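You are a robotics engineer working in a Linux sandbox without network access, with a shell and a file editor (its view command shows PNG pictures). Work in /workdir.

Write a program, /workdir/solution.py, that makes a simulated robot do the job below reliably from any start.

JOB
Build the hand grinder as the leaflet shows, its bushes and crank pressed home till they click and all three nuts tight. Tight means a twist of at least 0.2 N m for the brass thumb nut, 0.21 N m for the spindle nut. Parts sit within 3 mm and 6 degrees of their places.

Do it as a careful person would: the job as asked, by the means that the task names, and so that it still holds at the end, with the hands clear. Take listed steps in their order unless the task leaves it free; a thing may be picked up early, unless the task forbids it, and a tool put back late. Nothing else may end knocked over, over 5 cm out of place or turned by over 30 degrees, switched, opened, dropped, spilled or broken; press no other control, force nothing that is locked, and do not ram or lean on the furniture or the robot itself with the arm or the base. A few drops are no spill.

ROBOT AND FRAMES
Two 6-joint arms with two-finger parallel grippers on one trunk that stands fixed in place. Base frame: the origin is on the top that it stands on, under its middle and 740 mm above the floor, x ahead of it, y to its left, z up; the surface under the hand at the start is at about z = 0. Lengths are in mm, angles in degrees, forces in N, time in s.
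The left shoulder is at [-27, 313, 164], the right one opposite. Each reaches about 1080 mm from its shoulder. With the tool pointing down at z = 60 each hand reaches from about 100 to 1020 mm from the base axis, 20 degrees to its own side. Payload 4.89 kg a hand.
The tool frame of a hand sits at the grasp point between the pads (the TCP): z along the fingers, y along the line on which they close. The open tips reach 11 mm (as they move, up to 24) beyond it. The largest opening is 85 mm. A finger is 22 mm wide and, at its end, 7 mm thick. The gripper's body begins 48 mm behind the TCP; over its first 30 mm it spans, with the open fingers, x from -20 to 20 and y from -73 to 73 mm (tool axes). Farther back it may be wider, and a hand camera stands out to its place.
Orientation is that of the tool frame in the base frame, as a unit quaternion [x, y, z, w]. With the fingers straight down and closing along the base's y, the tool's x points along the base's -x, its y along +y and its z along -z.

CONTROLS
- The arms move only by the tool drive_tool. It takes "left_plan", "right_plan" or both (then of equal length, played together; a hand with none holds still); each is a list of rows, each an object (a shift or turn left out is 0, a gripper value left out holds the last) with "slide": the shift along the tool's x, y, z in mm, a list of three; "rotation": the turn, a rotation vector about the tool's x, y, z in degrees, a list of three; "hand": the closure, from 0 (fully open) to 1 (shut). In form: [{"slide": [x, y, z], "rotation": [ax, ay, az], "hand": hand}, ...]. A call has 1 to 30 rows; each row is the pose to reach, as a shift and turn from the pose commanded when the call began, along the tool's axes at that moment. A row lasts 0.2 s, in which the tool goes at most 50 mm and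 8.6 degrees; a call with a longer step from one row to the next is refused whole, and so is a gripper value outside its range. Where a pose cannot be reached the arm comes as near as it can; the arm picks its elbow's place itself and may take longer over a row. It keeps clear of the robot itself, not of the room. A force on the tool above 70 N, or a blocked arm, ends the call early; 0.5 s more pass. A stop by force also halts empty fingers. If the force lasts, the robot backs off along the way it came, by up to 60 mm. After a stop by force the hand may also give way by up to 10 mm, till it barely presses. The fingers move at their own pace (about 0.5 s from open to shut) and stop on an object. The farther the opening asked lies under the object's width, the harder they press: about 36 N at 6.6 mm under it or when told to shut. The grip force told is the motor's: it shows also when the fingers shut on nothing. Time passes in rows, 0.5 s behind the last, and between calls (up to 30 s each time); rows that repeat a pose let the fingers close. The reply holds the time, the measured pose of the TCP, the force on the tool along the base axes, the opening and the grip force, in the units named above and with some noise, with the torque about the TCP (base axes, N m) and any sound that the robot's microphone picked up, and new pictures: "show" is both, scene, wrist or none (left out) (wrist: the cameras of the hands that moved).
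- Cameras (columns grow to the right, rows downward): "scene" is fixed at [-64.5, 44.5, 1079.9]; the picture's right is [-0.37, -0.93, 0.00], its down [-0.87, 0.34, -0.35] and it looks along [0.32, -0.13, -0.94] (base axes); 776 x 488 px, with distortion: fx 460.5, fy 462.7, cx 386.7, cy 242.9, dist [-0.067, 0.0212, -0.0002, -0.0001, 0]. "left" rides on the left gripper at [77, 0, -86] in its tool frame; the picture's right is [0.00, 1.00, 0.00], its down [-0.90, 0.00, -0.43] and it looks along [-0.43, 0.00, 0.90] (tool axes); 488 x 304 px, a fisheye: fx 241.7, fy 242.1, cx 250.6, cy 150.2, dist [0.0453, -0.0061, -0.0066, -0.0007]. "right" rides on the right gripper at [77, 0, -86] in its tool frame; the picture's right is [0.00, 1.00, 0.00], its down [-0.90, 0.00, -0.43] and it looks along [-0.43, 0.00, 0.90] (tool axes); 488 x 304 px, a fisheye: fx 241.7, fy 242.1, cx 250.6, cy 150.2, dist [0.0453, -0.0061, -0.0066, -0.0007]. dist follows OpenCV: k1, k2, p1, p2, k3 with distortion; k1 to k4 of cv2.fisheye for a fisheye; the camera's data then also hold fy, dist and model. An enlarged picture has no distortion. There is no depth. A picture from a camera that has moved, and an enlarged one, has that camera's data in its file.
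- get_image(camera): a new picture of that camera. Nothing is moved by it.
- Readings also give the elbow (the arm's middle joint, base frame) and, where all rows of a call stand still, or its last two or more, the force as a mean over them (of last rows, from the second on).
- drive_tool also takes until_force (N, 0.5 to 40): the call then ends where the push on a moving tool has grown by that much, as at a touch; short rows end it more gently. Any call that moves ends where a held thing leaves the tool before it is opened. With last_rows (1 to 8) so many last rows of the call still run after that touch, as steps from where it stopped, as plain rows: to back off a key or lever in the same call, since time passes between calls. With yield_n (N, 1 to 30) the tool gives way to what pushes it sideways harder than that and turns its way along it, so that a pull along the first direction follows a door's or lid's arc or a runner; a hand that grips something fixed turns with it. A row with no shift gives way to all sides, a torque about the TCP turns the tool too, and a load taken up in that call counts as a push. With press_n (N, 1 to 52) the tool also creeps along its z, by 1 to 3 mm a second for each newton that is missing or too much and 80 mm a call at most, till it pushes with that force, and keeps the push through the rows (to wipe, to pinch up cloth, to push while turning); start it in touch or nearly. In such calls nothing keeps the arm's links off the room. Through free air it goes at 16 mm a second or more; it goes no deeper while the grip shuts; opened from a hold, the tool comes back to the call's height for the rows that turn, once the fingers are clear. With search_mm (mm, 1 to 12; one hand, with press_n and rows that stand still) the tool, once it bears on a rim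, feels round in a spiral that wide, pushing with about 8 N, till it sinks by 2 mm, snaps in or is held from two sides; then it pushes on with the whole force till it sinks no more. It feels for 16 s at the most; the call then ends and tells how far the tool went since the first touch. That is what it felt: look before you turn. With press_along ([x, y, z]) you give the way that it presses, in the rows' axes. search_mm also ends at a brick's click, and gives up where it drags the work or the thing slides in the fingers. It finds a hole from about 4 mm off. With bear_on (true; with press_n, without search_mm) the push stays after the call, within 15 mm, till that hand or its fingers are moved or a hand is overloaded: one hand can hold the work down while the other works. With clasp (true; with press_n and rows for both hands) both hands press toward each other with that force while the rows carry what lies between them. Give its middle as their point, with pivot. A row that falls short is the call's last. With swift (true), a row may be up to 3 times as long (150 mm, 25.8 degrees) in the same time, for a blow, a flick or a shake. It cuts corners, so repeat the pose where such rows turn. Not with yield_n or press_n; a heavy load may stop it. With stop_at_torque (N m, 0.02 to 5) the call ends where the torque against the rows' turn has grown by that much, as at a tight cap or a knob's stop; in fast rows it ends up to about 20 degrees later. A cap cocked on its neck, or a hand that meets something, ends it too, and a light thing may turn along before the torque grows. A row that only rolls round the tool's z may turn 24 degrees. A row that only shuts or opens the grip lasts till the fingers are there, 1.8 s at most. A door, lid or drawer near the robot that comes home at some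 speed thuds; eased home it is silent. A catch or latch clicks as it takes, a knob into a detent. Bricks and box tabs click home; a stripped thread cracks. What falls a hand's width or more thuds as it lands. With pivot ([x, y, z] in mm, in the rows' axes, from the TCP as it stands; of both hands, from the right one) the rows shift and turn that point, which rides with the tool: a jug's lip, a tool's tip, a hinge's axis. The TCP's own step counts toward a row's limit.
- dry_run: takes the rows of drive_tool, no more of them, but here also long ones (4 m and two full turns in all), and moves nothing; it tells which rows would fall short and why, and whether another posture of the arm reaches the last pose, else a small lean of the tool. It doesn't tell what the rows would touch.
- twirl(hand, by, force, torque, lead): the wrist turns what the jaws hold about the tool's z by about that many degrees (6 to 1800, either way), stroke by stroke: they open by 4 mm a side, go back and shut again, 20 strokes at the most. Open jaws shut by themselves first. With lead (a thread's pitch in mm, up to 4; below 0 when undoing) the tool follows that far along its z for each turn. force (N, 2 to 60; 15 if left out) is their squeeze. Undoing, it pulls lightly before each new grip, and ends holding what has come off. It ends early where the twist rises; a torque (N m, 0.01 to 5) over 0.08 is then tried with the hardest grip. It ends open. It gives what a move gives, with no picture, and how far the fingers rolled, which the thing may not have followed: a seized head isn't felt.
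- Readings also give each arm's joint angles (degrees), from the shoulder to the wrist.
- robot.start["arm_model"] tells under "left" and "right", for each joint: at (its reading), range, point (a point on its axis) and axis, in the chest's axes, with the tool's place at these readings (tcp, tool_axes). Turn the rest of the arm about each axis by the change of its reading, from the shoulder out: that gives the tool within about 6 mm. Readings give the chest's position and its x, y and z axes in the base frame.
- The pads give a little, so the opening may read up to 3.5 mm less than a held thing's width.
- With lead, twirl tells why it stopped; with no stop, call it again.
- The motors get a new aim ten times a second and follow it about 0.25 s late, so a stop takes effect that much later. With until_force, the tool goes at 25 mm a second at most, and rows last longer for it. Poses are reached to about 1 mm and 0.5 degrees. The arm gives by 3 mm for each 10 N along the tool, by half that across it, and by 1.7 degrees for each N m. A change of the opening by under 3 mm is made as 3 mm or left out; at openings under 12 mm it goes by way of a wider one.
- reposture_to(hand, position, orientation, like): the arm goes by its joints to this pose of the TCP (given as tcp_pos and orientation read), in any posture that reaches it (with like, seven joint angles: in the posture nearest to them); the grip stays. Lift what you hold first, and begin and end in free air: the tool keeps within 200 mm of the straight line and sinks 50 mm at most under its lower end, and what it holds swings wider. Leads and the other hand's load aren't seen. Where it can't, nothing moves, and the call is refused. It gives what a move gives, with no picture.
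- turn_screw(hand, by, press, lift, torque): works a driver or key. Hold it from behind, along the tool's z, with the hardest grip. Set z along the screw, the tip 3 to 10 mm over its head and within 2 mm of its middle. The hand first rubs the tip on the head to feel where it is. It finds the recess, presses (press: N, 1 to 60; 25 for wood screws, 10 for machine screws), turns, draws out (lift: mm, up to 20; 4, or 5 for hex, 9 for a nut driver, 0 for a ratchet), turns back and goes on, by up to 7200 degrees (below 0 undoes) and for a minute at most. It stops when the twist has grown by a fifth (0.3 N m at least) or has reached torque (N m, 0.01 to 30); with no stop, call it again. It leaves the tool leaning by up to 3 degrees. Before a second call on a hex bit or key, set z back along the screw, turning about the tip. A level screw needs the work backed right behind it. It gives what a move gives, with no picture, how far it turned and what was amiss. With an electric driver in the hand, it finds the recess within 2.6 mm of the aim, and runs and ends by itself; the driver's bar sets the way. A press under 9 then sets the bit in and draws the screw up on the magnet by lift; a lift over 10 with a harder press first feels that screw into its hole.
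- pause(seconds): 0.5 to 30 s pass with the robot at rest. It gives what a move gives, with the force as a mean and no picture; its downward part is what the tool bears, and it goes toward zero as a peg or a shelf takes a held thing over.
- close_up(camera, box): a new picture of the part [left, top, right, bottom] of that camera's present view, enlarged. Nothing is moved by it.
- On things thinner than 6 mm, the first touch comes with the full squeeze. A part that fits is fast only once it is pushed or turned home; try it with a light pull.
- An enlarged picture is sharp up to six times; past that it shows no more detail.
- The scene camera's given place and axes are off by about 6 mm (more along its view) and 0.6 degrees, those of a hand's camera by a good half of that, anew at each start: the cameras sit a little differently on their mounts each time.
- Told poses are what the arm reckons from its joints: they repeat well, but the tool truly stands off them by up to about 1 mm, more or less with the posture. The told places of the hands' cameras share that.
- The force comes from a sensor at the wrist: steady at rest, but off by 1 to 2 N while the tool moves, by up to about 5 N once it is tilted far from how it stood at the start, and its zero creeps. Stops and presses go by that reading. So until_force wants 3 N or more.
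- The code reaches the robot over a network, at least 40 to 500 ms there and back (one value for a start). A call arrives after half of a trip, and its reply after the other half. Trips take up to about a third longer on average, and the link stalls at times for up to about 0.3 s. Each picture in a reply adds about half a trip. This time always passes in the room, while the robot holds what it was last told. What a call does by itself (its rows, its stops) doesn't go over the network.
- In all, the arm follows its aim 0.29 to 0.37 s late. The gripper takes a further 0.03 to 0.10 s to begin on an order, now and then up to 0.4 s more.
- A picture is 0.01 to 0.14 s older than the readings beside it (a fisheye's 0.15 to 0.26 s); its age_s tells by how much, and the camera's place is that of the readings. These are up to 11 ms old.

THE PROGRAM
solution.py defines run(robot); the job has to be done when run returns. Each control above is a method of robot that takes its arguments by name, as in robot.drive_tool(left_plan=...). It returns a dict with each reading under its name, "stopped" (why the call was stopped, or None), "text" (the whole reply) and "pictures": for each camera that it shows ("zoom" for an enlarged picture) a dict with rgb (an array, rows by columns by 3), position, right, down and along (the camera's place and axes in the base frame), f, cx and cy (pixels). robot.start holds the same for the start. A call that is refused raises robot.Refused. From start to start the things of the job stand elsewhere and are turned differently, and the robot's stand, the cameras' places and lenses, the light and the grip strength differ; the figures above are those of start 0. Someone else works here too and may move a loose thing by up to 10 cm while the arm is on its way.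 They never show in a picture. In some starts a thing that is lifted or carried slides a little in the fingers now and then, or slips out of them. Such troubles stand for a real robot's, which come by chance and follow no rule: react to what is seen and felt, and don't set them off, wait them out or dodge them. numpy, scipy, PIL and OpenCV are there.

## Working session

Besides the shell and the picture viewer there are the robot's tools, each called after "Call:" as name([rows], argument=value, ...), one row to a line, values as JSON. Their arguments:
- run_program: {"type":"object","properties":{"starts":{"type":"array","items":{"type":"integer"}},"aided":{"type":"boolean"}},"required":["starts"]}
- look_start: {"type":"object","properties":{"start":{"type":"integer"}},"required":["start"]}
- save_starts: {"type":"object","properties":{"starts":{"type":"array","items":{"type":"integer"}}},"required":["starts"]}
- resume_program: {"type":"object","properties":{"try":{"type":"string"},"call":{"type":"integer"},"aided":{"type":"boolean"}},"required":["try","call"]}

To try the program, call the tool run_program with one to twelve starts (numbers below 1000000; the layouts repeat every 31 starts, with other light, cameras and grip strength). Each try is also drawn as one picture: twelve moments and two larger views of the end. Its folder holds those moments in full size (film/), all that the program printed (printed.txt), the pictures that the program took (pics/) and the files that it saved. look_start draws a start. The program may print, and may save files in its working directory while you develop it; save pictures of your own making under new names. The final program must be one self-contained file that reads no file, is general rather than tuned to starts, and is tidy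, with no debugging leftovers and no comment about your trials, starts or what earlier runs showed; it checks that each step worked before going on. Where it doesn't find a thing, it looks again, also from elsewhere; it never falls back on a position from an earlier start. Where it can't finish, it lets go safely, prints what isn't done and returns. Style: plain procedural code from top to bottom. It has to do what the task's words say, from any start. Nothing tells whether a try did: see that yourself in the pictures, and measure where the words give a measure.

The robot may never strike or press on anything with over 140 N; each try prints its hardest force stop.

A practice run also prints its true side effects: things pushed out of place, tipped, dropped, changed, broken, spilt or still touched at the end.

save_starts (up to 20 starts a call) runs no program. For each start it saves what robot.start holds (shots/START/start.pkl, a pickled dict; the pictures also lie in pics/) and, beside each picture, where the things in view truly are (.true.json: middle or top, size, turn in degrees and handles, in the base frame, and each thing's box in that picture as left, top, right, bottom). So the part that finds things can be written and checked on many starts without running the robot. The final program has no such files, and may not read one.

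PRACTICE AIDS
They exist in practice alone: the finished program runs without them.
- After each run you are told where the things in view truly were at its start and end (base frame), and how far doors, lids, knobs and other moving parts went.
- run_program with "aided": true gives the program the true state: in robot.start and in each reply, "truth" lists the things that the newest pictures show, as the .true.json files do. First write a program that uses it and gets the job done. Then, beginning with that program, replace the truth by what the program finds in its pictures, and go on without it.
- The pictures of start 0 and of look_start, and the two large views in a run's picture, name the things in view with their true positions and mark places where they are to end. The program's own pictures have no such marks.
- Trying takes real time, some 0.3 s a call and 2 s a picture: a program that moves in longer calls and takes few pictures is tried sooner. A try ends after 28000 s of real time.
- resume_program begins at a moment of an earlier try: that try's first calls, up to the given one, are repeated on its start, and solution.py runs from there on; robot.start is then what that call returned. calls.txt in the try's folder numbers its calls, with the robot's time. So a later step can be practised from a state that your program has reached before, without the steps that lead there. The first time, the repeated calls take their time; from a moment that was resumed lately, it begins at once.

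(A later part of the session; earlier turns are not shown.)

```bash
cd /workdir; cat src/56_watch.py; cat dev/drv.py; cat dev/x1.py; cat tmp/wall1.py; cat dev/sand.py
```

```text
# ------------------------------------------------------------------ keeping track of the bench

SPREAD = 680.0  # the parts of the job lie no farther than this to either side of the bed


def forget(thing):
    THINGS[:] = [other for other in THINGS if other is not thing]


def forget_doubles(part):
    """Forgets the boxes of clutter that are nothing but this part."""
    points = apply(part["pose"], part_skin(part["name"]))
    for box in named("clutter"):
        if cdist(points[:, :2], bulk(box)[0][None, :2]).min() < 10:
            forget(box)


def known(*but):
    """The things whose looks are known, without these."""
    return [thing for thing in standing(*but) if thing["name"] in (*SHAPES, "leaflet")]


def is_calibrated(hand):
    return ARMS[hand]["slack"] < 2


def open_bench(points, spread=SPREAD):
    """Which points lie over the open bench, within this spread of the bed."""
    flat = np.reshape(points, (-1, 3)) * (1, 1, 0)
    free = (flat[:, 0] > -40) & (distance(MAST["shape"], flat + 10 * UP) > 15)
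    for hand in SIDE:
        free &= np.linalg.norm(flat - foot(hand), axis=1) > 75
    for wall in named("wall"):
        free &= flat[:, 0] < wall["pose"][0, 3] - 12
    for bed in named("bed"):
        free &= np.abs(flat[:, 1] - bed["pose"][1, 3]) < spread
    for leaf in named("leaflet"):
        for z in range(0, 270, 30):
            free &= distance(leaf["shape"], apply(inverse(leaf["pose"]), flat + z * UP)) > 8
    return free.reshape(np.shape(points)[:-1])


def bench_points(middle, radius, step):
    points = shift_grid(radius, (10,), step) + (*middle[:2], 0)
    return points[open_bench(points)]


def would_see(hand, tool, other, points, far):
    """Which points a hand's camera would see from a pose."""
    camera, balls = tool @ CAMERA_MOUNT, body(hand, tool, other)
    x, y, z = apply(inverse(camera), points).T
    seen = (np.abs(x) < 0.7 * z) & (y > -0.7 * z) & (y < 0.08 * z) & (x ** 2 + y ** 2 + z ** 2 < (1.35 * far) ** 2)
    rays, middles = points[seen] - camera[:3, 3], balls[:, :3] - camera[:3, 3]
    lengths = np.linalg.norm(rays, axis=1)
    ahead = middles @ rays.T / lengths
    aside = (middles ** 2).sum(1)[:, None] - ahead ** 2 + (ahead - np.clip(ahead, 0, lengths)) ** 2
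    seen[seen] = (aside > (balls[:, 3:] + 15) ** 2).all(0)
    return seen


def shows(view, points, far=np.inf):
    """Which points a view shows from no more than about this far."""
    near = np.linalg.norm(points - view["pose"][:3, 3], axis=1) < 1.4 * far
    return near & (seen_at(view, view["label"], points[None])[0] > 0)


def watch(robot, points, far, views=(), least=1, fixed=None, blockers=()):
    """More views, till each point is shown from two sides or no view adds so many points at least.

    With fixed, only that hand looks, and its arm doesn't swing. The views have to see past the blockers.
    """
    views, tries = list(views), np.full(len(points), 3)
    near, hands = cdist(points, points) < far / 3, [fixed] if fixed else list(SIDE)
    swing = posture(hands[0], ARMS[hands[0]]["aim"])[0]
    while True:
        shown = [(view["pose"][:3, 3], unblocked(points, shows(view, points, far), view["pose"][:3, 3], blockers))
                 for view in views]
        owed = sum((seen for _, seen in shown), np.zeros(len(points))) < 2
        wanted = owed & (tries > 0)
        counts = wanted * near[:, wanted].sum(1)
        if not (counts >= least).any():
            return views
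        away = cdist(points, [ARMS[hand]["aim"][:3, 3] for hand in hands]).min(1)
        group = near[(counts * (counts >= least) / (away + far)).argmax()] & wanted
        spot, tries = points[group].mean(0), tries - group
        for hand in sorted(hands, key=lambda hand: size(spot - foot(hand)) + 300 * (not is_calibrated(hand))):
            other = ARMS[OTHER[hand]]["aim"] if fixed else parking(OTHER[hand], [spot])[0]
            options = []
            for more, yaw, slant in product((1, 1.2), range(0, 360, 30), (-30, -15, 15, 30, 45)):
                tool = viewpoint(spot, far * more, yaw, slant, 14)
                if fixed:
                    tool = tool_of(hand, np.r_[swing, posture(hand, tool)[1:]])
                gained, camera = owed & would_see(hand, tool, other, points, far), (tool @ CAMERA_MOUNT)[:3, 3]
                for eye, seen in shown:
                    gained &= ~seen | (size(eye - camera) > 0.55 * far * more)
                if gained[group].mean() > 0.5 and unblocked(points, gained, camera, blockers).sum() >= least:
                    cost = effort(hand, tool) + 30 * more + max(90 - lowest(tool, 60), 0)
                    options.append((gained.sum() / cost, tool))
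            options.sort(key=lambda option: -option[0])
            if options and not fixed:
                make_way(robot, hand, [spot])
            if go_to_one(robot, hand, [tool for _, tool in options]):
                middle = points.mean(0)
                radius = np.linalg.norm(points - middle, axis=1).max() + 30
                views.append(read_colours(look(robot, hand, middle if radius < 0.6 * far else None, radius)))
                break
        else:
            tries[group] = 0


def take_stock(views, middle, radius, wanted=()):
    """Brings the list of things up to what the views show round a spot; gives the parts that are new.

    What is doubtful is first taken for one of the wanted parts.
    """
    def within(points):
        return np.linalg.norm((points - middle)[..., :2], axis=-1) < radius

    unexplained(views, [])
    for thing in standing():
        centre = bulk(thing)[0]
        if thing["name"] in SEATS and within(centre) and any(shows(view, centre[None]) for view in views):
            doubtful = wanted and (thing["sure"] < 0.6 or thing["name"] not in dict(TO_DO))
            if doubtful or compare(views, thing["name"], thing["pose"], 4)["sure"] < 0.3:
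                forget(thing)
    unexplained(views, known(), 0.1)
    parts = find_parts(views, wanted, lambda at: within(at) and open_bench(at))
    explain(views, known())
    parts += find_parts(views, list(dict(TO_DO)), lambda at: within(at) and open_bench(at))
    for box in named("clutter"):
        wood, other = votes(views, (box["pose"][:3, 3] + 5 * UP)[None, None])
        if wood > 1 + other or any(size((bulk(box)[0] - bulk(part)[0])[:2]) < 20 for part in parts):
            forget(box)
    explain(views, named("clutter"))
    THINGS.extend(parts + find_clutter(views, lambda at: within(at) & open_bench(at, 1200)))
    return parts


def restock(robot, middle, radius, wanted=()):
    """Looks at the bench round a spot again; gives the parts that are new."""
    far, bed = min(220 + radius / 2, 380), named("bed")[0]
    points = bench_points(middle, radius, far / 10)
    points[distance(bed["shape"], apply(inverse(bed["pose"]), points)) < 0, 2] += 14
    points = points[distance(bed["shape"], apply(inverse(bed["pose"]), points)) > 5]
    views = watch(robot, points, far, least=2, blockers=[(bed["shape"], bed["pose"])])
    return take_stock(views, middle, radius + 20, wanted) if views else []


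def find_bed(views):
    """The bed as the views show it, or None."""
    unexplained(views, named("leaflet"))
    green = find_parts(views, ["bed", "bridge"], lambda at: 0 < at[0] < 650)
    return max((thing for thing in green if thing["name"] == "bed"), key=lambda bed: bed["sure"], default=None)


def wall_at(x):
    return new_thing("wall", frame((x, 0, 0)), [bar(100, 2000, 0, 1500, "paper", 58)])


def near_a_foot(spot):
    return open_bench(spot) and min(size((spot - foot(hand))[:2]) for hand in SIDE) < 350


def look_at_feet(robot):
    """Finds what stands near the feet of the arms before these swing; gives the views."""
    THINGS.extend([new_thing("unknown", frame(), [bar(300, 2000, 0, 275, "paper", 630)]), wall_at(SAFE_REACH)])
    views = [read_colours(look(robot, hand)) for hand in SIDE]
    for hand in SIDE:
        views = watch(robot, bench_points(foot(hand), 240, 40), 460, views, 3, fixed=hand)
    unexplained(views, [])
    for thing, hand in product(find_parts(views, ["bed", "bridge"], near_a_foot), SIDE):
        views = watch(robot, bench_points(bulk(thing)[0], 140, 40), 460, views, 3, fixed=hand)
    unexplained(views, [])
    THINGS.extend(find_parts(views, list(SHAPES), near_a_foot))
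    return views


def survey(robot, views=()):
    """Looks the whole bench over, calibrates the cameras on the bed and finds anew all that stands there."""
    for thing in standing(*named("unknown"), *named("wall"), *named("leaflet")):
        thing["name"] = "glimpse"
    for radius in (600, 1100):
        views = watch(robot, bench_points((250, 0), radius, 50), 460, views, 8)
        bed = find_bed(views)
        if bed and bed["sure"] > 0.6:
            break
    if not bed:
        raise Trouble("the bed isn't found")
    THINGS.append(bed)
    middle = bed["pose"][:3, 3]
    views = watch(robot, bench_points(middle, 900, 50), 460, views, 4)
    unexplained(views, [])
    beyond = [bar(half, 1000, 0, high, "paper", 1060 - half, middle[1] + side * (SPREAD + 1020))
              for half, high in ((300, 275), (450, 90)) for side in (-1, 1)]
    THINGS[:] = [bed, new_thing("unknown", frame(), beyond), wall_at(find_wall(views)),
                 *find_leaflet(views, middle[1]), *named("glimpse")]
    for hand in sorted(SIDE, key=lambda hand: size(middle - foot(hand))):
        if size(middle - foot(hand)) < 850 and not is_calibrated(hand):
            make_way(robot, hand, [middle])
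            calibrate(robot, hand, bed)
    for view in views:
        view.update(pose=view["tool"] @ ARMS[view["hand"]]["mount"], slack=ARMS[view["hand"]]["slack"] + 0.5)
    THINGS[:] = standing(*named("glimpse")) + find_racks(views, middle[1])
    take_stock(views, middle, 1300)


def stands_out(view, part):
    """Whether little of a part's own colour lies round it, so that it isn't just a patch on a larger thing."""
    pixel = size(bulk(part)[0] - view["pose"][:3, 3]) / view["f"]
    inner, outer = np.zeros((2, *view["label"].shape), np.uint8)
    for _, polygon in patches(view, part["shape"], part["pose"]):
        fill(inner, polygon, 1, int(2 / pixel) + 1)
        fill(outer, polygon, 1, int(10 / pixel) + 2)
    ring = view["left"][outer > inner]
    return (WORTH[MAIN_COLOUR.get(part["name"], "grey")][ring] > 0.6).sum() < 0.3 * len(ring)


def settle(views, part, guess, faces, leaning, turn):
    """Draws a guess, turned a little, onto the edges; gives how well edges and outline agree, and the pose."""
    name, level = part["name"], abs(guess["pose"][2, 2]) > 0.999 and not leaning
    if not (level and name in ROUND):
        guess = turned_to_fit(views, guess, np.eye(3) if leaning else [UP], (10, 5, 2))
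    middle, low = apply(guess["pose"], part_skin(name).mean(0)), underside(name, guess["pose"])
    firm = [z for z in faces if not leaning and abs(low - z) < (2.5 if level else 6)]
    part["pose"] = frame(middle, turn * UP) @ frame(-middle) @ raised(guess["pose"], firm[0] - low if firm else 0)
    give = (4, 4, 0.1, 0.01, 0.01) if firm and level else (4, 4, 4, 4, 4) if leaning else (4, 4, 4, 1, 1)
    if not level:
        shafts, wheels = ([p for p in part["shape"] if bool(p["teeth"]) == toothed] for toothed in (False, True))
        for reach in (4, 2):
            others = neighbours(part) + [(wheels, part["pose"])]
            part["pose"] = fit(views, shafts, part["pose"], np.array([*give, 4]), others=others, reach=reach)
    agreed = measure(views, part, 2 * level, (*give, 0.01 if level and name in ROUND else 4))
    return agreed, compare(views, name, part["pose"], 2)["sure"], part["pose"]


def resting_guesses(views, part, middle, heights, faces):
    """The best guesses at a part that rests in one of its own ways near this middle."""
    name, guesses = part["name"], {}
    for pose, _ in resting_poses(name):
        guess = compare(views, name, frame(middle * (1, 1, 0)) @ pose, 20, heights, 1.8)
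        rest = tuple(np.round(pose[2, :3], 2))
        guesses[rest] = max(guesses.get(rest, guess), guess, key=merit)
    upright = grounded(name, guesses[0, 0, 1]["pose"])
    return [*sorted(guesses.values(), key=merit, reverse=True)[:2], compare(views, name, part["pose"], 6),
            *(compare(views, name, raised(upright, z), 14) for z in faces)]


def leaning_guesses(views, name, middle, heights):
    """The best guesses at a part that leans on something near this middle, in whatever way."""
    spins = (0,) if name in ROUND else range(0, 360, 90)
    poses = [frame(middle * (1, 1, 0), yaw * UP) @ resting(name, tilt, spin)
             for tilt, spin, yaw in product(range(14, 180, 14), spins, range(0, 360, 24))]
    guesses = [compare(views, name, pose, 45, heights[::2], 2.4) for pose in poses]
    guesses = [turned_to_fit(views, guess, np.eye(3), (8, 4), (-3, 0, 3))
               for guess in sorted(guesses, key=merit, reverse=True)[:8]]
    return sorted(guesses, key=merit, reverse=True)[:4]


def confirm(views, part):
    """Finds how a part lies in close views, by outline and then by edges; tells whether they bear it out."""
    middle, fits = apply(part["pose"], part_skin(part["name"]).mean(0)), []
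    heights, faces = levels(middle, part), sorted({RACK_TOP, *floors(middle, part)})
    unexplained(views, known(part), 0.1)
    guesses = resting_guesses(views, part, middle, heights, faces)
    for turn, guess, leaning in product((0, 6, -6), guesses, (False, True)):
        level = abs(guess["pose"][2, 2]) > 0.999
        if not (level and leaning or turn and (level or max(agreed for agreed, _, _ in fits) > 0.55)):
            fits.append(settle(views, part, guess, faces, leaning, turn))
            if fits[-1][0] > 0.75 and fits[-1][1] > 0.6:
                break
    if max(agreed for agreed, _, _ in fits) < 0.55 and neighbours(part):
        guesses = leaning_guesses(views, part["name"], middle, heights)
        leaning = [settle(views, part, guess, faces, True, 0) for guess in guesses]
        fits += [fitted for fitted in leaning if min(fitted[:2]) > 0.5]
    agreed, part["sure"], part["pose"] = max(fits, key=lambda fitted: fitted[0] + fitted[1] / 2)
    unexplained(views, named("bed") + named("leaflet"))
    return agreed > 0.66 or agreed > 0.45 and part["sure"] > 0.35 and any(stands_out(view, part) for view in views)


def inspect(robot, part):
    """Looks closely at what is taken for a part; gives the part that really is there, or None."""
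    middle, radius = bulk(part)
    points = apply(part["pose"], part_skin(part["name"]))
    views = watch(robot, points[::len(points) // 16], 160 + radius, least=5, blockers=neighbours(part))
    if not views:
        part["name"] = "clutter"
        return None
    if confirm(views, part):
        return part
    forget(part)
    found = None
    for other in take_stock(views, middle, radius + 15):
        if confirm(views, other):
            found = other if other["name"] == part["name"] else found
< truncated lines 297-396 >
...thing)
    return P(thing['pose'])
def after_inspect(r,robot,part):
    return ''
def after_height(r,robot,hand,part,seat):
    robot.fresh(hand); return truth_note(part)
def after_refit(r,robot,hand,side=()):
    a=lib.ARMS[hand]; robot.fresh(hand); dump(f'r{R[0].n}',views=[slim(v) for v in (*side,LAST[0])],hand=hand,old=OLD[0])
    return f"moved {np.round(a['load'][1][:3,3]-OLD[0][:3,3],1)} turned {np.round(lib.turn_of(a['load'][1]@lib.inverse(OLD[0])),1)} gap {a['gap']} {P(a['load'][0]['pose'])} {truth_note(a['load'][0])}"
LAST=[None]
OLD=[None]
def pre_refit(robot,hand,*_): OLD[0]=lib.ARMS[hand]['load'][1]
def pre_recover(robot,hand,*_):
    a=lib.ARMS[hand]; log('DROP',short(a['load'][0]),'low',round(lib.lowest(a['tool'],0,a['load'])),'from bed',round(lib.size((a['tool']-lib.named('bed')[0]['pose'])[:2,3]))); print('DROP',short(a['load'][0]))
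def after_recover(r,robot,hand,*_):
    robot.fresh(hand); return [(t['name'],t['centre'],t['tilt']) for t in robot.truth.values() if t['tilt']>3]
def pre_stock(views,middle,radius,*_): dump(f's{R[0].n}',views=[slim(v) for v in views],middle=middle,radius=radius)
def after_survey(r,robot,*_):
    return ' '.join(short(t) for t in lib.THINGS if t['name'] not in lib.SEATS)
def after_wrench(robot,h):
    robot.fresh(h); return [(t['name'],t['centre'],t['yaw']) for t in robot.truth.values() if any(w in t['name'] for w in('spindle','bed','stone'))]
def install():
    wrap('look_at_feet',True,after=lambda r,robot:' '.join(short(t) for t in lib.THINGS[2:])); wrap('clear_shoulders',quiet=lambda r:not r); wrap('shift_bed',quiet=lambda r:not r,after=lambda r,robot:short(lib.named('bed')[0]))
    wrap('survey',True,after_survey); wrap('mount',True,pre=lambda *a:dump(f'c{R[0].n}')); wrap('watch',quiet=lambda r:len(r)==2); wrap('take_stock',pre=pre_stock); wrap('find_bed')
    wrap('calibrate',after=lambda r,robot,hand,t:f"{np.round((lib.inverse(lib.CAMERA_MOUNT)@lib.ARMS[hand]['mount'])[:3,3],1)} {np.round(lib.turn_of(lib.inverse(lib.CAMERA_MOUNT)@lib.ARMS[hand]['mount']),2)} {P(t['pose'])}")
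    wrap('confirm',after=lambda r,v,p:short(p)+' '+truth_note(p),pre=lambda v,p:dump(f'i{R[0].n}',views=[slim(x) for x in v],thing=p)); wrap('inspect',True); wrap('measure',after=after_measure); wrap('plan_move'); wrap('plan_relay'); wrap('plan_drag'); wrap('can_carry',quiet=lambda r:r); wrap('move_neighbour',True); wrap('take',after=lambda r,robot,p,plan:f"gap {lib.ARMS[plan['hand']]['gap']}")
    wrap('refit_load',after=after_refit,pre=pre_refit); wrap('seek_bed',True); wrap('look_from_side'); wrap('bring',quiet=lambda r:r is not None); wrap('sink'); wrap('set_down',True); wrap('insert',True); wrap('height_over',after=after_height); wrap('sits',quiet=lambda r:r)
    wrap('press_home',True); wrap('tighten',True); wrap('hold_stone',after=lambda r,robot,h,*_:P(lib.ARMS[lib.OTHER[h]]['tool'])); wrap('wrench',after=lambda r,robot,h,*_:after_wrench(robot,h)); wrap('twirl_down'); wrap('recover',True,after=after_recover,pre=pre_recover); wrap('restock',True)
    tr=G['travel']
    def travel(robot,hand,goal):
        r=tr(robot,hand,goal)
        if not r: FAILS.append(hand[0]+P(goal))
        return r
    G['travel']=travel
    lk=G['look']
    def look(*a):
        LAST[0]=lk(*a); return LAST[0]
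    G['look']=look
def run(robot,main=None):
    cv2.setNumThreads(1)
    R[0]=Robot(robot); install()
    try: (main or lib.run)(R[0])
    except Exception: log(traceback.format_exc()); print(traceback.format_exc()[-900:])
    dump('end'); print(f"todo {len(lib.TO_DO)} robot {R[0].t:.0f}s real {time.time()-T0:.0f}s cpu {time.process_time():.0f}s pics {R[0].pics}")
from sand import *
def told(r): return [l[:110] for l in r['text'].split('\n') if l and not l.startswith(('left','right','chest','t:','truth','stops so far','hardest'))]
def yaw_of(robot,h):
    robot.fresh(h); return [t['yaw'] for t in robot.truth.values() if 'thumb' in t['name'] and t['centre'][1]>0]
def nut(robot):
    setup(robot,'/workdir/runs/052_start22/c494.pkl'); h='right'; a=ARMS[h]
    base=a['tool'].copy(); y0=heading(base[:2,0])
    def goto(z,dy):
        go_straight(robot,h,pointing_down((326.9,42.8,z),y0+180+dy))
    print('yaw',y0,yaw_of(robot,h))
    def roll(): return round(posture(h,a['tool'])[5])
    go_straight(robot,h,raised(a['aim'],120))
    for dy,by in ((0,100),(0,150),(0,170),(0,310),(60,170),(-60,170),(-100,170),(None,100),(None,100)):
        if dy is not None: goto(230,dy)
        r0=roll()
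        try: r=take_readings(robot.twirl(hand=h,by=by,force=15,torque=0.3,lead=1.25)); a['aim']=a['tool']
        except robot.Refused as e: print('refused',e); break
        print(r0,by,'->',roll(),told(r),[k for k in r if 'roll' in k],flush=True)
    for hh in SIDE:
        make_way(robot,hh,[np.array([0,-141.,0])])
        t=pointing_down((-2,-141,180),-138+180); t=tool_of(hh,np.r_[posture(hh,t)[:5],0])
        set_gap(robot,hh,40); print(hh,'travel',travel(robot,hh,t),posture(hh,t),heading(t[:2,0]))
        for z in (120,111):
          for sg in (1,-1):
            ps=[raised(t,z-180)@frame(turn=(0,0,sg*k)) for k in range(0,181,15)]
            print(z,sg,[round(arm_room(hh,p)) for p in ps],robot.dry_run(**{hh+'_plan':rows_to(hh,ps)})['text'][:200].replace(chr(10),' '))
def peg(robot):
    setup(robot,'/workdir/runs/052_start55/c407.pkl'); h='right'; a=ARMS[h]
    def rest(tag):
        r=robot.pause(seconds=1); print(tag,r[h+'_tcp_pos'],r[h+'_wrist_force'],r[h+'_ft_torque'],r[h+'_finger_gap'])
        robot.truth={}; robot.get_image(camera=h); robot.get_image(camera='scene'); print([(t['name'],t['centre'],t['tilt']) for t in robot.truth.values() if any(w in t['name'] for w in('pillar','crank','peg'))])
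    rest('before')
    r=drive(robot,h,rows_to(h,line(a['aim'],raised(a['aim'],24),8)+[raised(a['aim'],24)])); print(r[h+'_wrist_force'],r[h+'_ft_torque'])
    rest('24'); go_straight(robot,h,raised(a['aim'],16),8); rest('40')
    go_straight(robot,h,frame((-20,20,0))@a['aim'],26); rest('aside')
def main(robot):
    (nut if robot.start['t']>1000 else peg)(robot)
import sys; sys.path.insert(0,'/workdir/dev')
from lib import *
import lib
def load(path):
    d=pickle.load(open(path,'rb')); ARMS.clear(); ARMS.update(d['arms']); THINGS[:]=d['things']
    views=d['views']
    for v in views:
        v['smooth']=cv2.GaussianBlur(v['rgb'].astype(np.float32),(0,0),0.8); read_colours(v)
    return d,views
def first(r):
    fs=sorted(glob.glob(f'{r}/s[0-9]*.pkl'),key=lambda f:int(f.split('/s')[-1][:-4])); return fs[0]
def profile(views):
    strip = BENCH[BENCH[:, 0, 0] > 640]
    change, count = 0, 50
    for view in views:
        light = np.log(seen_at(view, view["smooth"], strip) + 20)
        seen = seen_at(view, view["label"], strip) > 0
        seen = seen[2:] & seen[:-2]
        change += (np.minimum(np.linalg.norm(light[2:] - light[:-2], axis=2), 0.4) * seen).sum(1)
        count += seen.sum(1)
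    return strip[1:-1,0,0],change/count,count
if __name__=='__main__':
    ims=[]
    for r in ('052_start24','052_start26','052_start56','052_start22'):
        d,views=load(first('/workdir/runs/'+r)); x,c,n=profile(views)
        print(r,find_wall(views)); print(' '.join(f'{int(a)}:{b*100:.0f}' for a,b in zip(x,c))); print(n[::5])
        G=BENCH[BENCH[:,0,0]>400]
        acc=0;cnt=0
        for v in views:
            s=seen_at(v,v['label'],G)>0; acc=acc+seen_at(v,v['smooth'],G)*s[...,None]; cnt=cnt+s
        im=(acc/np.maximum(cnt,1)[...,None]).astype(np.uint8)[::-1,::-1,::-1]
        ims.append(cv2.resize(im,None,fx=2,fy=2))
    tile(ims,1)
import sys; sys.path.insert(0,'/workdir/dev')
import drv, lib, pickle
from lib import *
from drv import log, P
def setup(robot,path):
    d=pickle.load(open(path,'rb')); ARMS.clear(); ARMS.update(d['arms']); THINGS[:]=d['things']; TO_DO[:]=d['todo']
    st=pickle.load(open('/workdir/shots/12/start.pkl','rb'))
    for h in SIDE: ARMS[h].update(lens=st['pictures'][h],load=None)
    if robot:
        take_readings(robot.pause(seconds=0.5))
        for a in ARMS.values(): a['aim']=a['tool']
def tell(robot,*names):
    robot.truth={}
    for c in('scene','left','right'): robot.get_image(camera=c)
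    print([(t['name'],t['centre'],t['yaw'],t['tilt']) for t in robot.truth.values() if any(w in t['name'] for w in names)])
def state(h):
    a=ARMS[h]; return f"{h} {P(a['tool'])} gap {a['gap']} F{a['force']} T{a['torque']}"
SWEEP=[rod(33,6,46,'grey'),rod(60,46,60,'grey'),rod(78,60,145,'grey'),rod(104,112,170,'grey'),rod(45,170,285,'grey')]
def plan(cands,nut_tools,things):
    out=[]
    for h in SIDE:
        o=OTHER[h]
        ns=sorted(nut_tools,key=lambda t:abs(posture(o,t)[5]))[0]
        far=tool_of(o,np.array([SIDE[o]*80,420,610,0,0,0]))
        for tag,tool,gap in cands:
            room=min(room_at(hand_points(backed(tool,b),gap),0,things) for b in(0,15,30,60))
            if room<0.5: continue
            own=arm_room(h,tool,far)
            if own<0: continue
            a,b=links(h,posture(h,tool)),links(o,posture(o,ns))
            ll=(cdist(a[:,:3],b[:,:3])-a[:,3:]-b[:,3]).min()
            out.append((round(min(room,6)*3+min(own,30)+min(ll,60),1),h,tag,round(room,1),round(own),round(ll),tool,ns,gap))
    return sorted(out,key=lambda x:-x[0])
def options(mode):
    bed=named('bed')[0]; nut=bed['pose']@frame((46,0,122.5))
    nut_tools=[nut@frame(turn=(0,0,y))@grip_pose(8,30.6,0) for y in ANY]
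    things=standing(*named('spindle nut'))+[new_thing('sweep',raised(nut,-7),SWEEP)]
    if mode=='stone': c=[((y,p,f),bed['pose']@frame((46,0,91),(0,0,y))@grip_pose(f,56,p,7.5),62) for y in ANY for p in(62,76,90,-62,-76,-90) for f in(2,6)]
    if mode=='trap': c=[((y,p,f),bed['pose']@frame((-92,0,81),(0,0,y))@grip_pose(f,26.6,p),34) for y in(0,180) for p in(0,6,-6) for f in(5,7)]
    if mode=='handle': c=[((y,p,f),bed['pose']@frame((-86,0,98),(0,0,y))@grip_pose(f,18,p),28) for y in ANY for p in(0,25,-25,50,-50) for f in(34,)]
    return plan(c,nut_tools,things)
def experiment(robot,mode):
    setup(robot,'/workdir/runs/034_start12/c629.pkl')
    tell(robot,'bed','crank','spindle','stone','gear','rest')
    for t in named('spindle nut'): forget(t)
    _,h,tag,room,own,ll,tool,ns,gap=options(mode)[0]; o=OTHER[h]; print(h,tag,room,own,ll)
    spot=[ns[:3,3]]
    THINGS.append(new_thing('spindle nut',named('bed')[0]['pose']@frame((46,0,122.5))))
    make_way(robot,h,spot); make_way(robot,o,spot)
    set_gap(robot,o,39); print(travel(robot,o,backed(ns,24)), go_straight(robot,o,ns,5,until_force=8))
    set_gap(robot,h,gap)
    ar=lib.arm_room; far=tool_of(o,np.array([SIDE[o]*80,420,610,0,0,0]))
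    if not travel(robot,h,backed(tool,90)):
        lib.arm_room=lambda hand,t,other=None: ar(hand,t,far)
        print('coarse check skipped',travel(robot,h,backed(tool,90)))
    print(robot.dry_run(**{h+'_plan':rows_to(h,line(ARMS[h]['aim'],tool,10))})['text'][:200])
    print(go_straight(robot,h,tool,5,until_force=8),state(h),apart(ARMS[h]['tool'],tool))
    set_gap(robot,h,0,4); print(state(h))
    for k in range(4):
        r=take_readings(robot.twirl(hand=o,by=1800,force=15,torque=0.3,lead=1.25))
        print([l for l in r['text'].split('\n') if l.startswith(('stop','fingers','heard'))],state(o),state(h))
        tell(robot,'bed','crank','spindle','stone')
        if 'stopped' in r['text']: break
    for c in('scene',h,o): robot.get_image(camera=c)
def probe(robot,o,sign,steps):
    set_gap(robot,o,0,4); out=[]
    for k in range(steps):
        take_readings(robot.drive_tool(**{o+'_plan':[{'rotation':[0,0,sign*1.0]}]*4})); a=ARMS[o]
        out.append((round(heading(a['tool'][:2,0]),1),float(a['torque'][2])))
        if sign>0 and abs(a['torque'][2])>0.34: break
    print(out); a['aim']=a['tool']; set_gap(robot,o,45,4)
def verify(robot):
    experiment(robot,'stone'); o='left'; ARMS[o]['aim']=ARMS[o]['tool']
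    probe(robot,o,1,10); tell(robot,'spindle','stone')
    probe(robot,o,-1,25); tell(robot,'spindle','stone')
def harder(robot):
    import io,contextlib
    with contextlib.redirect_stdout(io.StringIO()): experiment(robot,'stone')
    o='left'; tell(robot,'spindle','stone')
    for tq in (0.3,0.4,0.5,0.65,0.8):
        r=take_readings(robot.twirl(hand=o,by=1800,force=15,torque=tq,lead=1.25))
        print(tq,[l for l in r['text'].split('\n') if l.startswith(('stop','fingers','heard','strokes'))],state('right'))
        tell(robot,'spindle','stone','bed')
        if 'rose' not in r['text']: break
def feel(robot):
    setup(robot,'/workdir/runs/034_start12/'+FIRST)
    part=inspect(robot,named('bridge')[0]); h='left'
    best=None
    for flip in (0,180):
        pose=part['pose']@frame(turn=(0,0,flip)); grip=frame((-69,0,0))@grip_pose(1.2,32,0)
        c=stance_cost(h,pose@grip,44,standing(part),parking('right',[pose[:3,3]])[0])
        if best is None or c<best[0]: best=(c,pose,grip)
    print(take(robot,part,{'hand':h,'pose':best[1],'grip':best[2],'width':32,'back':32,'seats':[best[1]]}))
    go_straight(robot,h,raised(ARMS[h]['aim'],60),8)
    def probe(tip,yaw,tag):
        pose=frame((*tip[:2],0),(0,0,yaw))@frame((-107,0,0))
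        pts=apply(pose,[(x,y,9.8) for x in np.arange(-20,107.1,3) for y in(-16,-8,0,8,16)])
        B=links('right',posture('right',ARMS['right']['tool']))[4:]
        d=cdist(pts[:,:2],B[:,:2]); zs=np.where(d<B[:,3],B[:,2]-np.sqrt(np.maximum(B[:,3]**2-d**2,0)),999); pred=min(zs.min(),tip[2]+40)
        z=tip[2]; tool=raised(pose,z-9.8)@inverse(ARMS[h]['load'][1])
        far=frame(turn=(0,0,yaw))[:3,0]*-40
        ar=lib.arm_room; lib.arm_room=lambda hand,t,other=None: ar(hand,t,tool_of('right',np.array([-115,420,610,0,0,0])))
        ok=tag!=(205,0) or travel(robot,h,frame(far)@tool); lib.arm_room=ar
        if not ok: print(tag,'no way'); return
        go_straight(robot,h,frame(far)@tool,15,until_force=8)
        if go_straight(robot,h,tool,8,until_force=4): print(tag,'touch on the way in',ARMS[h]['load'][0]['pose'][:3,3]-pose[:3,3])
        else:
            take_readings(robot.pause(seconds=0.5)); t0=ARMS[h]['torque']; f0=ARMS[h]['force']
            for k in range(40):
                r=drive(robot,h,rows_to(h,[raised(tool,1.5*k)]*2))
                if size(ARMS[h]['torque']-t0)>0.12 or r['stopped'] or z+1.5*k>pred+6: break
            print(tag,'top at',round(apply(ARMS[h]['load'][0]['pose'],(107,0,9.8))[2],1),'model',round(zs.min(),1),np.round(ARMS[h]['torque']-t0,2),r['stopped'],flush=True)
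            go_straight(robot,h,tool,8)
        go_straight(robot,h,frame(far)@tool,15)
    print(travel(robot,'right',tool_of('right',np.array([-45,400,610,0,0,0]))),joints(posture('right',ARMS['right']['aim'])))
    ahead,aside=arm_axes('right',-45); yaw=heading(-aside)
    for a,b in ((205,0),(195,0),(185,0),(175,0),(160,0),(140,0),(110,0),(130,45),(130,-45),(130,65),(130,-65)):
        probe(foot('right')+a*aside+b*ahead+(0,0,68),yaw,(a,b))
FIRST=sorted((f.split('/')[-1] for f in glob.glob('/workdir/runs/034_start12/c*.pkl')),key=lambda f:int(f[1:-4]))[0]
```

```bash
cd /workdir; sed -n 290,320p src/56_watch.py; sed -n 1,75p dev/drv.py
```

```text
    if confirm(views, part):
        return part
    forget(part)
    found = None
    for other in take_stock(views, middle, radius + 15):
        if confirm(views, other):
            found = other if other["name"] == part["name"] else found
        else:
            other["name"] = "clutter"
    if not any(size((bulk(thing)[0] - middle)[:2]) < 25 for thing in THINGS):
        restock(robot, middle, 130)
    return found


def fetch(robot, name):
    """A loose part of this name, closely measured: one that is surely seen, and the nearest to the bed."""
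    middle = named("bed")[0]["pose"][:3, 3]

    def cost(part):
        return size(bulk(part)[0] - middle) + 3000 * max(0.7 - part["sure"], 0)

    for last in (False, False, True):
        for _ in range(5):
            part = named(name) and inspect(robot, min(named(name), key=cost))
            if part:
                return part
        if not last:
            restock(robot, middle, 900, [name])
    raise Trouble(f"no {name} is found")
"""Development driver: runs the program with logging."""
import sys; sys.path.insert(0,'/workdir/dev')
import lib, time, pickle, traceback, numpy as np, cv2
from aid import NAMES, true_pose
G=lib.__dict__
LOG=open('log.txt','w'); DEPTH=[0]; R=[None]; T0=time.time()
FAILS=[]
def log(*a):
    note=f" !{len(FAILS)} travels failed, first {FAILS[0]}" if FAILS else ''; FAILS.clear()
    print(f"[{R[0].n} {R[0].t:.0f}s]"+' '*DEPTH[0],*a,note,file=LOG,flush=True)
def P(pose): return f"({pose[0,3]:.1f},{pose[1,3]:.1f},{pose[2,3]:.1f} t{lib.tilt_of(pose):.1f} y{lib.heading(pose[:2,0]):.0f})"
def short(x):
    if isinstance(x,dict):
        if 'grip' in x: return f"plan[{x['hand']} c{x['cost']:.0f} w{x['width']} b{x['back']} pitch{180-lib.tilt_of(x['grip']):.0f} tool{P(x['pose']@x['grip'])}]"
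        if 'rgb' in x: return 'view'
        if 'name' in x: return f"{x['name']}{P(x['pose'])}"+(f"s{x['sure']:.2f}" if 'sure' in x else '')
    if isinstance(x,np.ndarray): return P(x) if x.shape==(4,4) else str(np.round(x).astype(int).tolist()) if x.size<7 else f"{len(x)}pts"
    if isinstance(x,(list,tuple)):
        if len(x) and isinstance(x[0],dict) and 'rgb' in x[0]: return f"{len(x)}views"
        if len(x)>3 and not isinstance(x[0],dict): return f"[{len(x)}]"
        return '['+' '.join(short(e) for e in x)+']'
    if isinstance(x,(float,np.floating)): return f"{x:.2f}"
    if isinstance(x,Robot) or callable(x): return ''
    return str(x)
def truth_note(thing):
    ts=[t for t in R[0].truth.values() if NAMES.get(t['name'])==thing['name']]
    if not ts: return ''
    pts=lib.apply(thing['pose'],lib.part_skin(thing['name'])); c=(pts.min(0)+pts.max(0))/2
    t=min(ts,key=lambda t:np.linalg.norm(c-t['centre']))
    return f"true{t['centre']} tilt{t['tilt']} yaw{t['yaw']} z{t['foot_top_z']}"
class Robot:
    def __init__(s,r): s.r=r; s.Refused=r.Refused; s.start=r.start; s.n=0; s.t=0; s.truth={}; s.pics=0; s.take(r.start)
    def take(s,r):
        for t in r.get('truth') or (): s.truth[(t['name'],tuple(t['centre']))]=t
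    def fresh(s,hand):
        if s.start.get('truth'): s.truth={}; s.get_image(camera=hand)
    def __getattr__(s,k):
        f=getattr(s.r,k)
        def g(**kw):
            try: r=f(**kw)
            except s.Refused as e: log('REFUSED',k,str(e)[:200]); raise
            s.n+=1; s.t=r.get('t') or s.t; s.take(r); s.pics+=k=='close_up'
            opts={a:b for a,b in kw.items() if not a.endswith('_plan') and a!='press_along'}
            extra=[l[:170] for l in r['text'].split('\n') if l and not l.startswith(('left','right','chest','t:','truth','stops so far'))]
            if k=='dry_run' and 'fall short' in r['text']: log('DRY',r['text'][28:150].replace('\n',' '))
            if k=='twirl' and s.start.get('truth'):
                s.fresh(kw['hand']); log('truth',[(t['name'],t['centre'],t['yaw']) for t in s.truth.values() if any(w in t['name'] for w in('crank','spindle','bed','stone'))])
            extra=[e for e in extra if not e.startswith('hardest')]; rows=kw.get('left_plan') or kw.get('right_plan') or [{}]
            if k=='drive_tool' and rows[-1]=={'rotation':[0,0,lib.STROKE]}: opts['stroke']=1
            if k in('drive_tool','twirl') and (extra or 'press_n' in opts or 'stroke' in opts):
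                h=kw.get('hand') or ('left' if 'left_plan' in kw else 'right')
                log(f"{k} {h} {opts} p={r.get(h+'_tcp_pos')} F={r.get(h+'_wrist_force')} T={r.get(h+'_ft_torque')} gap={r.get(h+'_finger_gap')} {extra}")
            return r
        return g
def slim(v): return {k:x for k,x in v.items() if k not in('smooth','label','left','redness')}
def dump(name,**kw):
    pickle.dump({'arms':{h:{k:v for k,v in a.items() if k!='lens'} for h,a in lib.ARMS.items()},'things':lib.THINGS,'todo':lib.TO_DO,'n':R[0].n,'truth':list(R[0].truth.values()),**kw},open(f'{name}.pkl','wb'))
def safely(f,*a):
    try: return f(*a)
    except Exception as e: return 'HOOKFAIL '+repr(e)
def wrap(name,before=False,after=None,quiet=None,pre=None):
    f=G[name]
    def g(*a,**k):
        head=name+'('+' '.join(filter(None,[short(x) for x in a]))+')'
        if before: log(head)
        if pre: safely(pre,*a)
        t=time.process_time(); DEPTH[0]+=1
        try: r=f(*a,**k)
        except BaseException as e:
            DEPTH[0]-=1; log(name,'RAISED',type(e).__name__,e) if before else 0
            if not isinstance(e,(lib.Trouble,lib.Slipped)) and not hasattr(e,'logged'): e.logged=1; log(traceback.format_exc()); print(traceback.format_exc()[-900:])
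            raise
        DEPTH[0]-=1
        if not (quiet and quiet(r)): log(name if before else head,'->',short(r),safely(after,r,*a) if after else '',f"cpu{time.process_time()-t:.0f}" if time.process_time()-t>3 else '')
        return r
```

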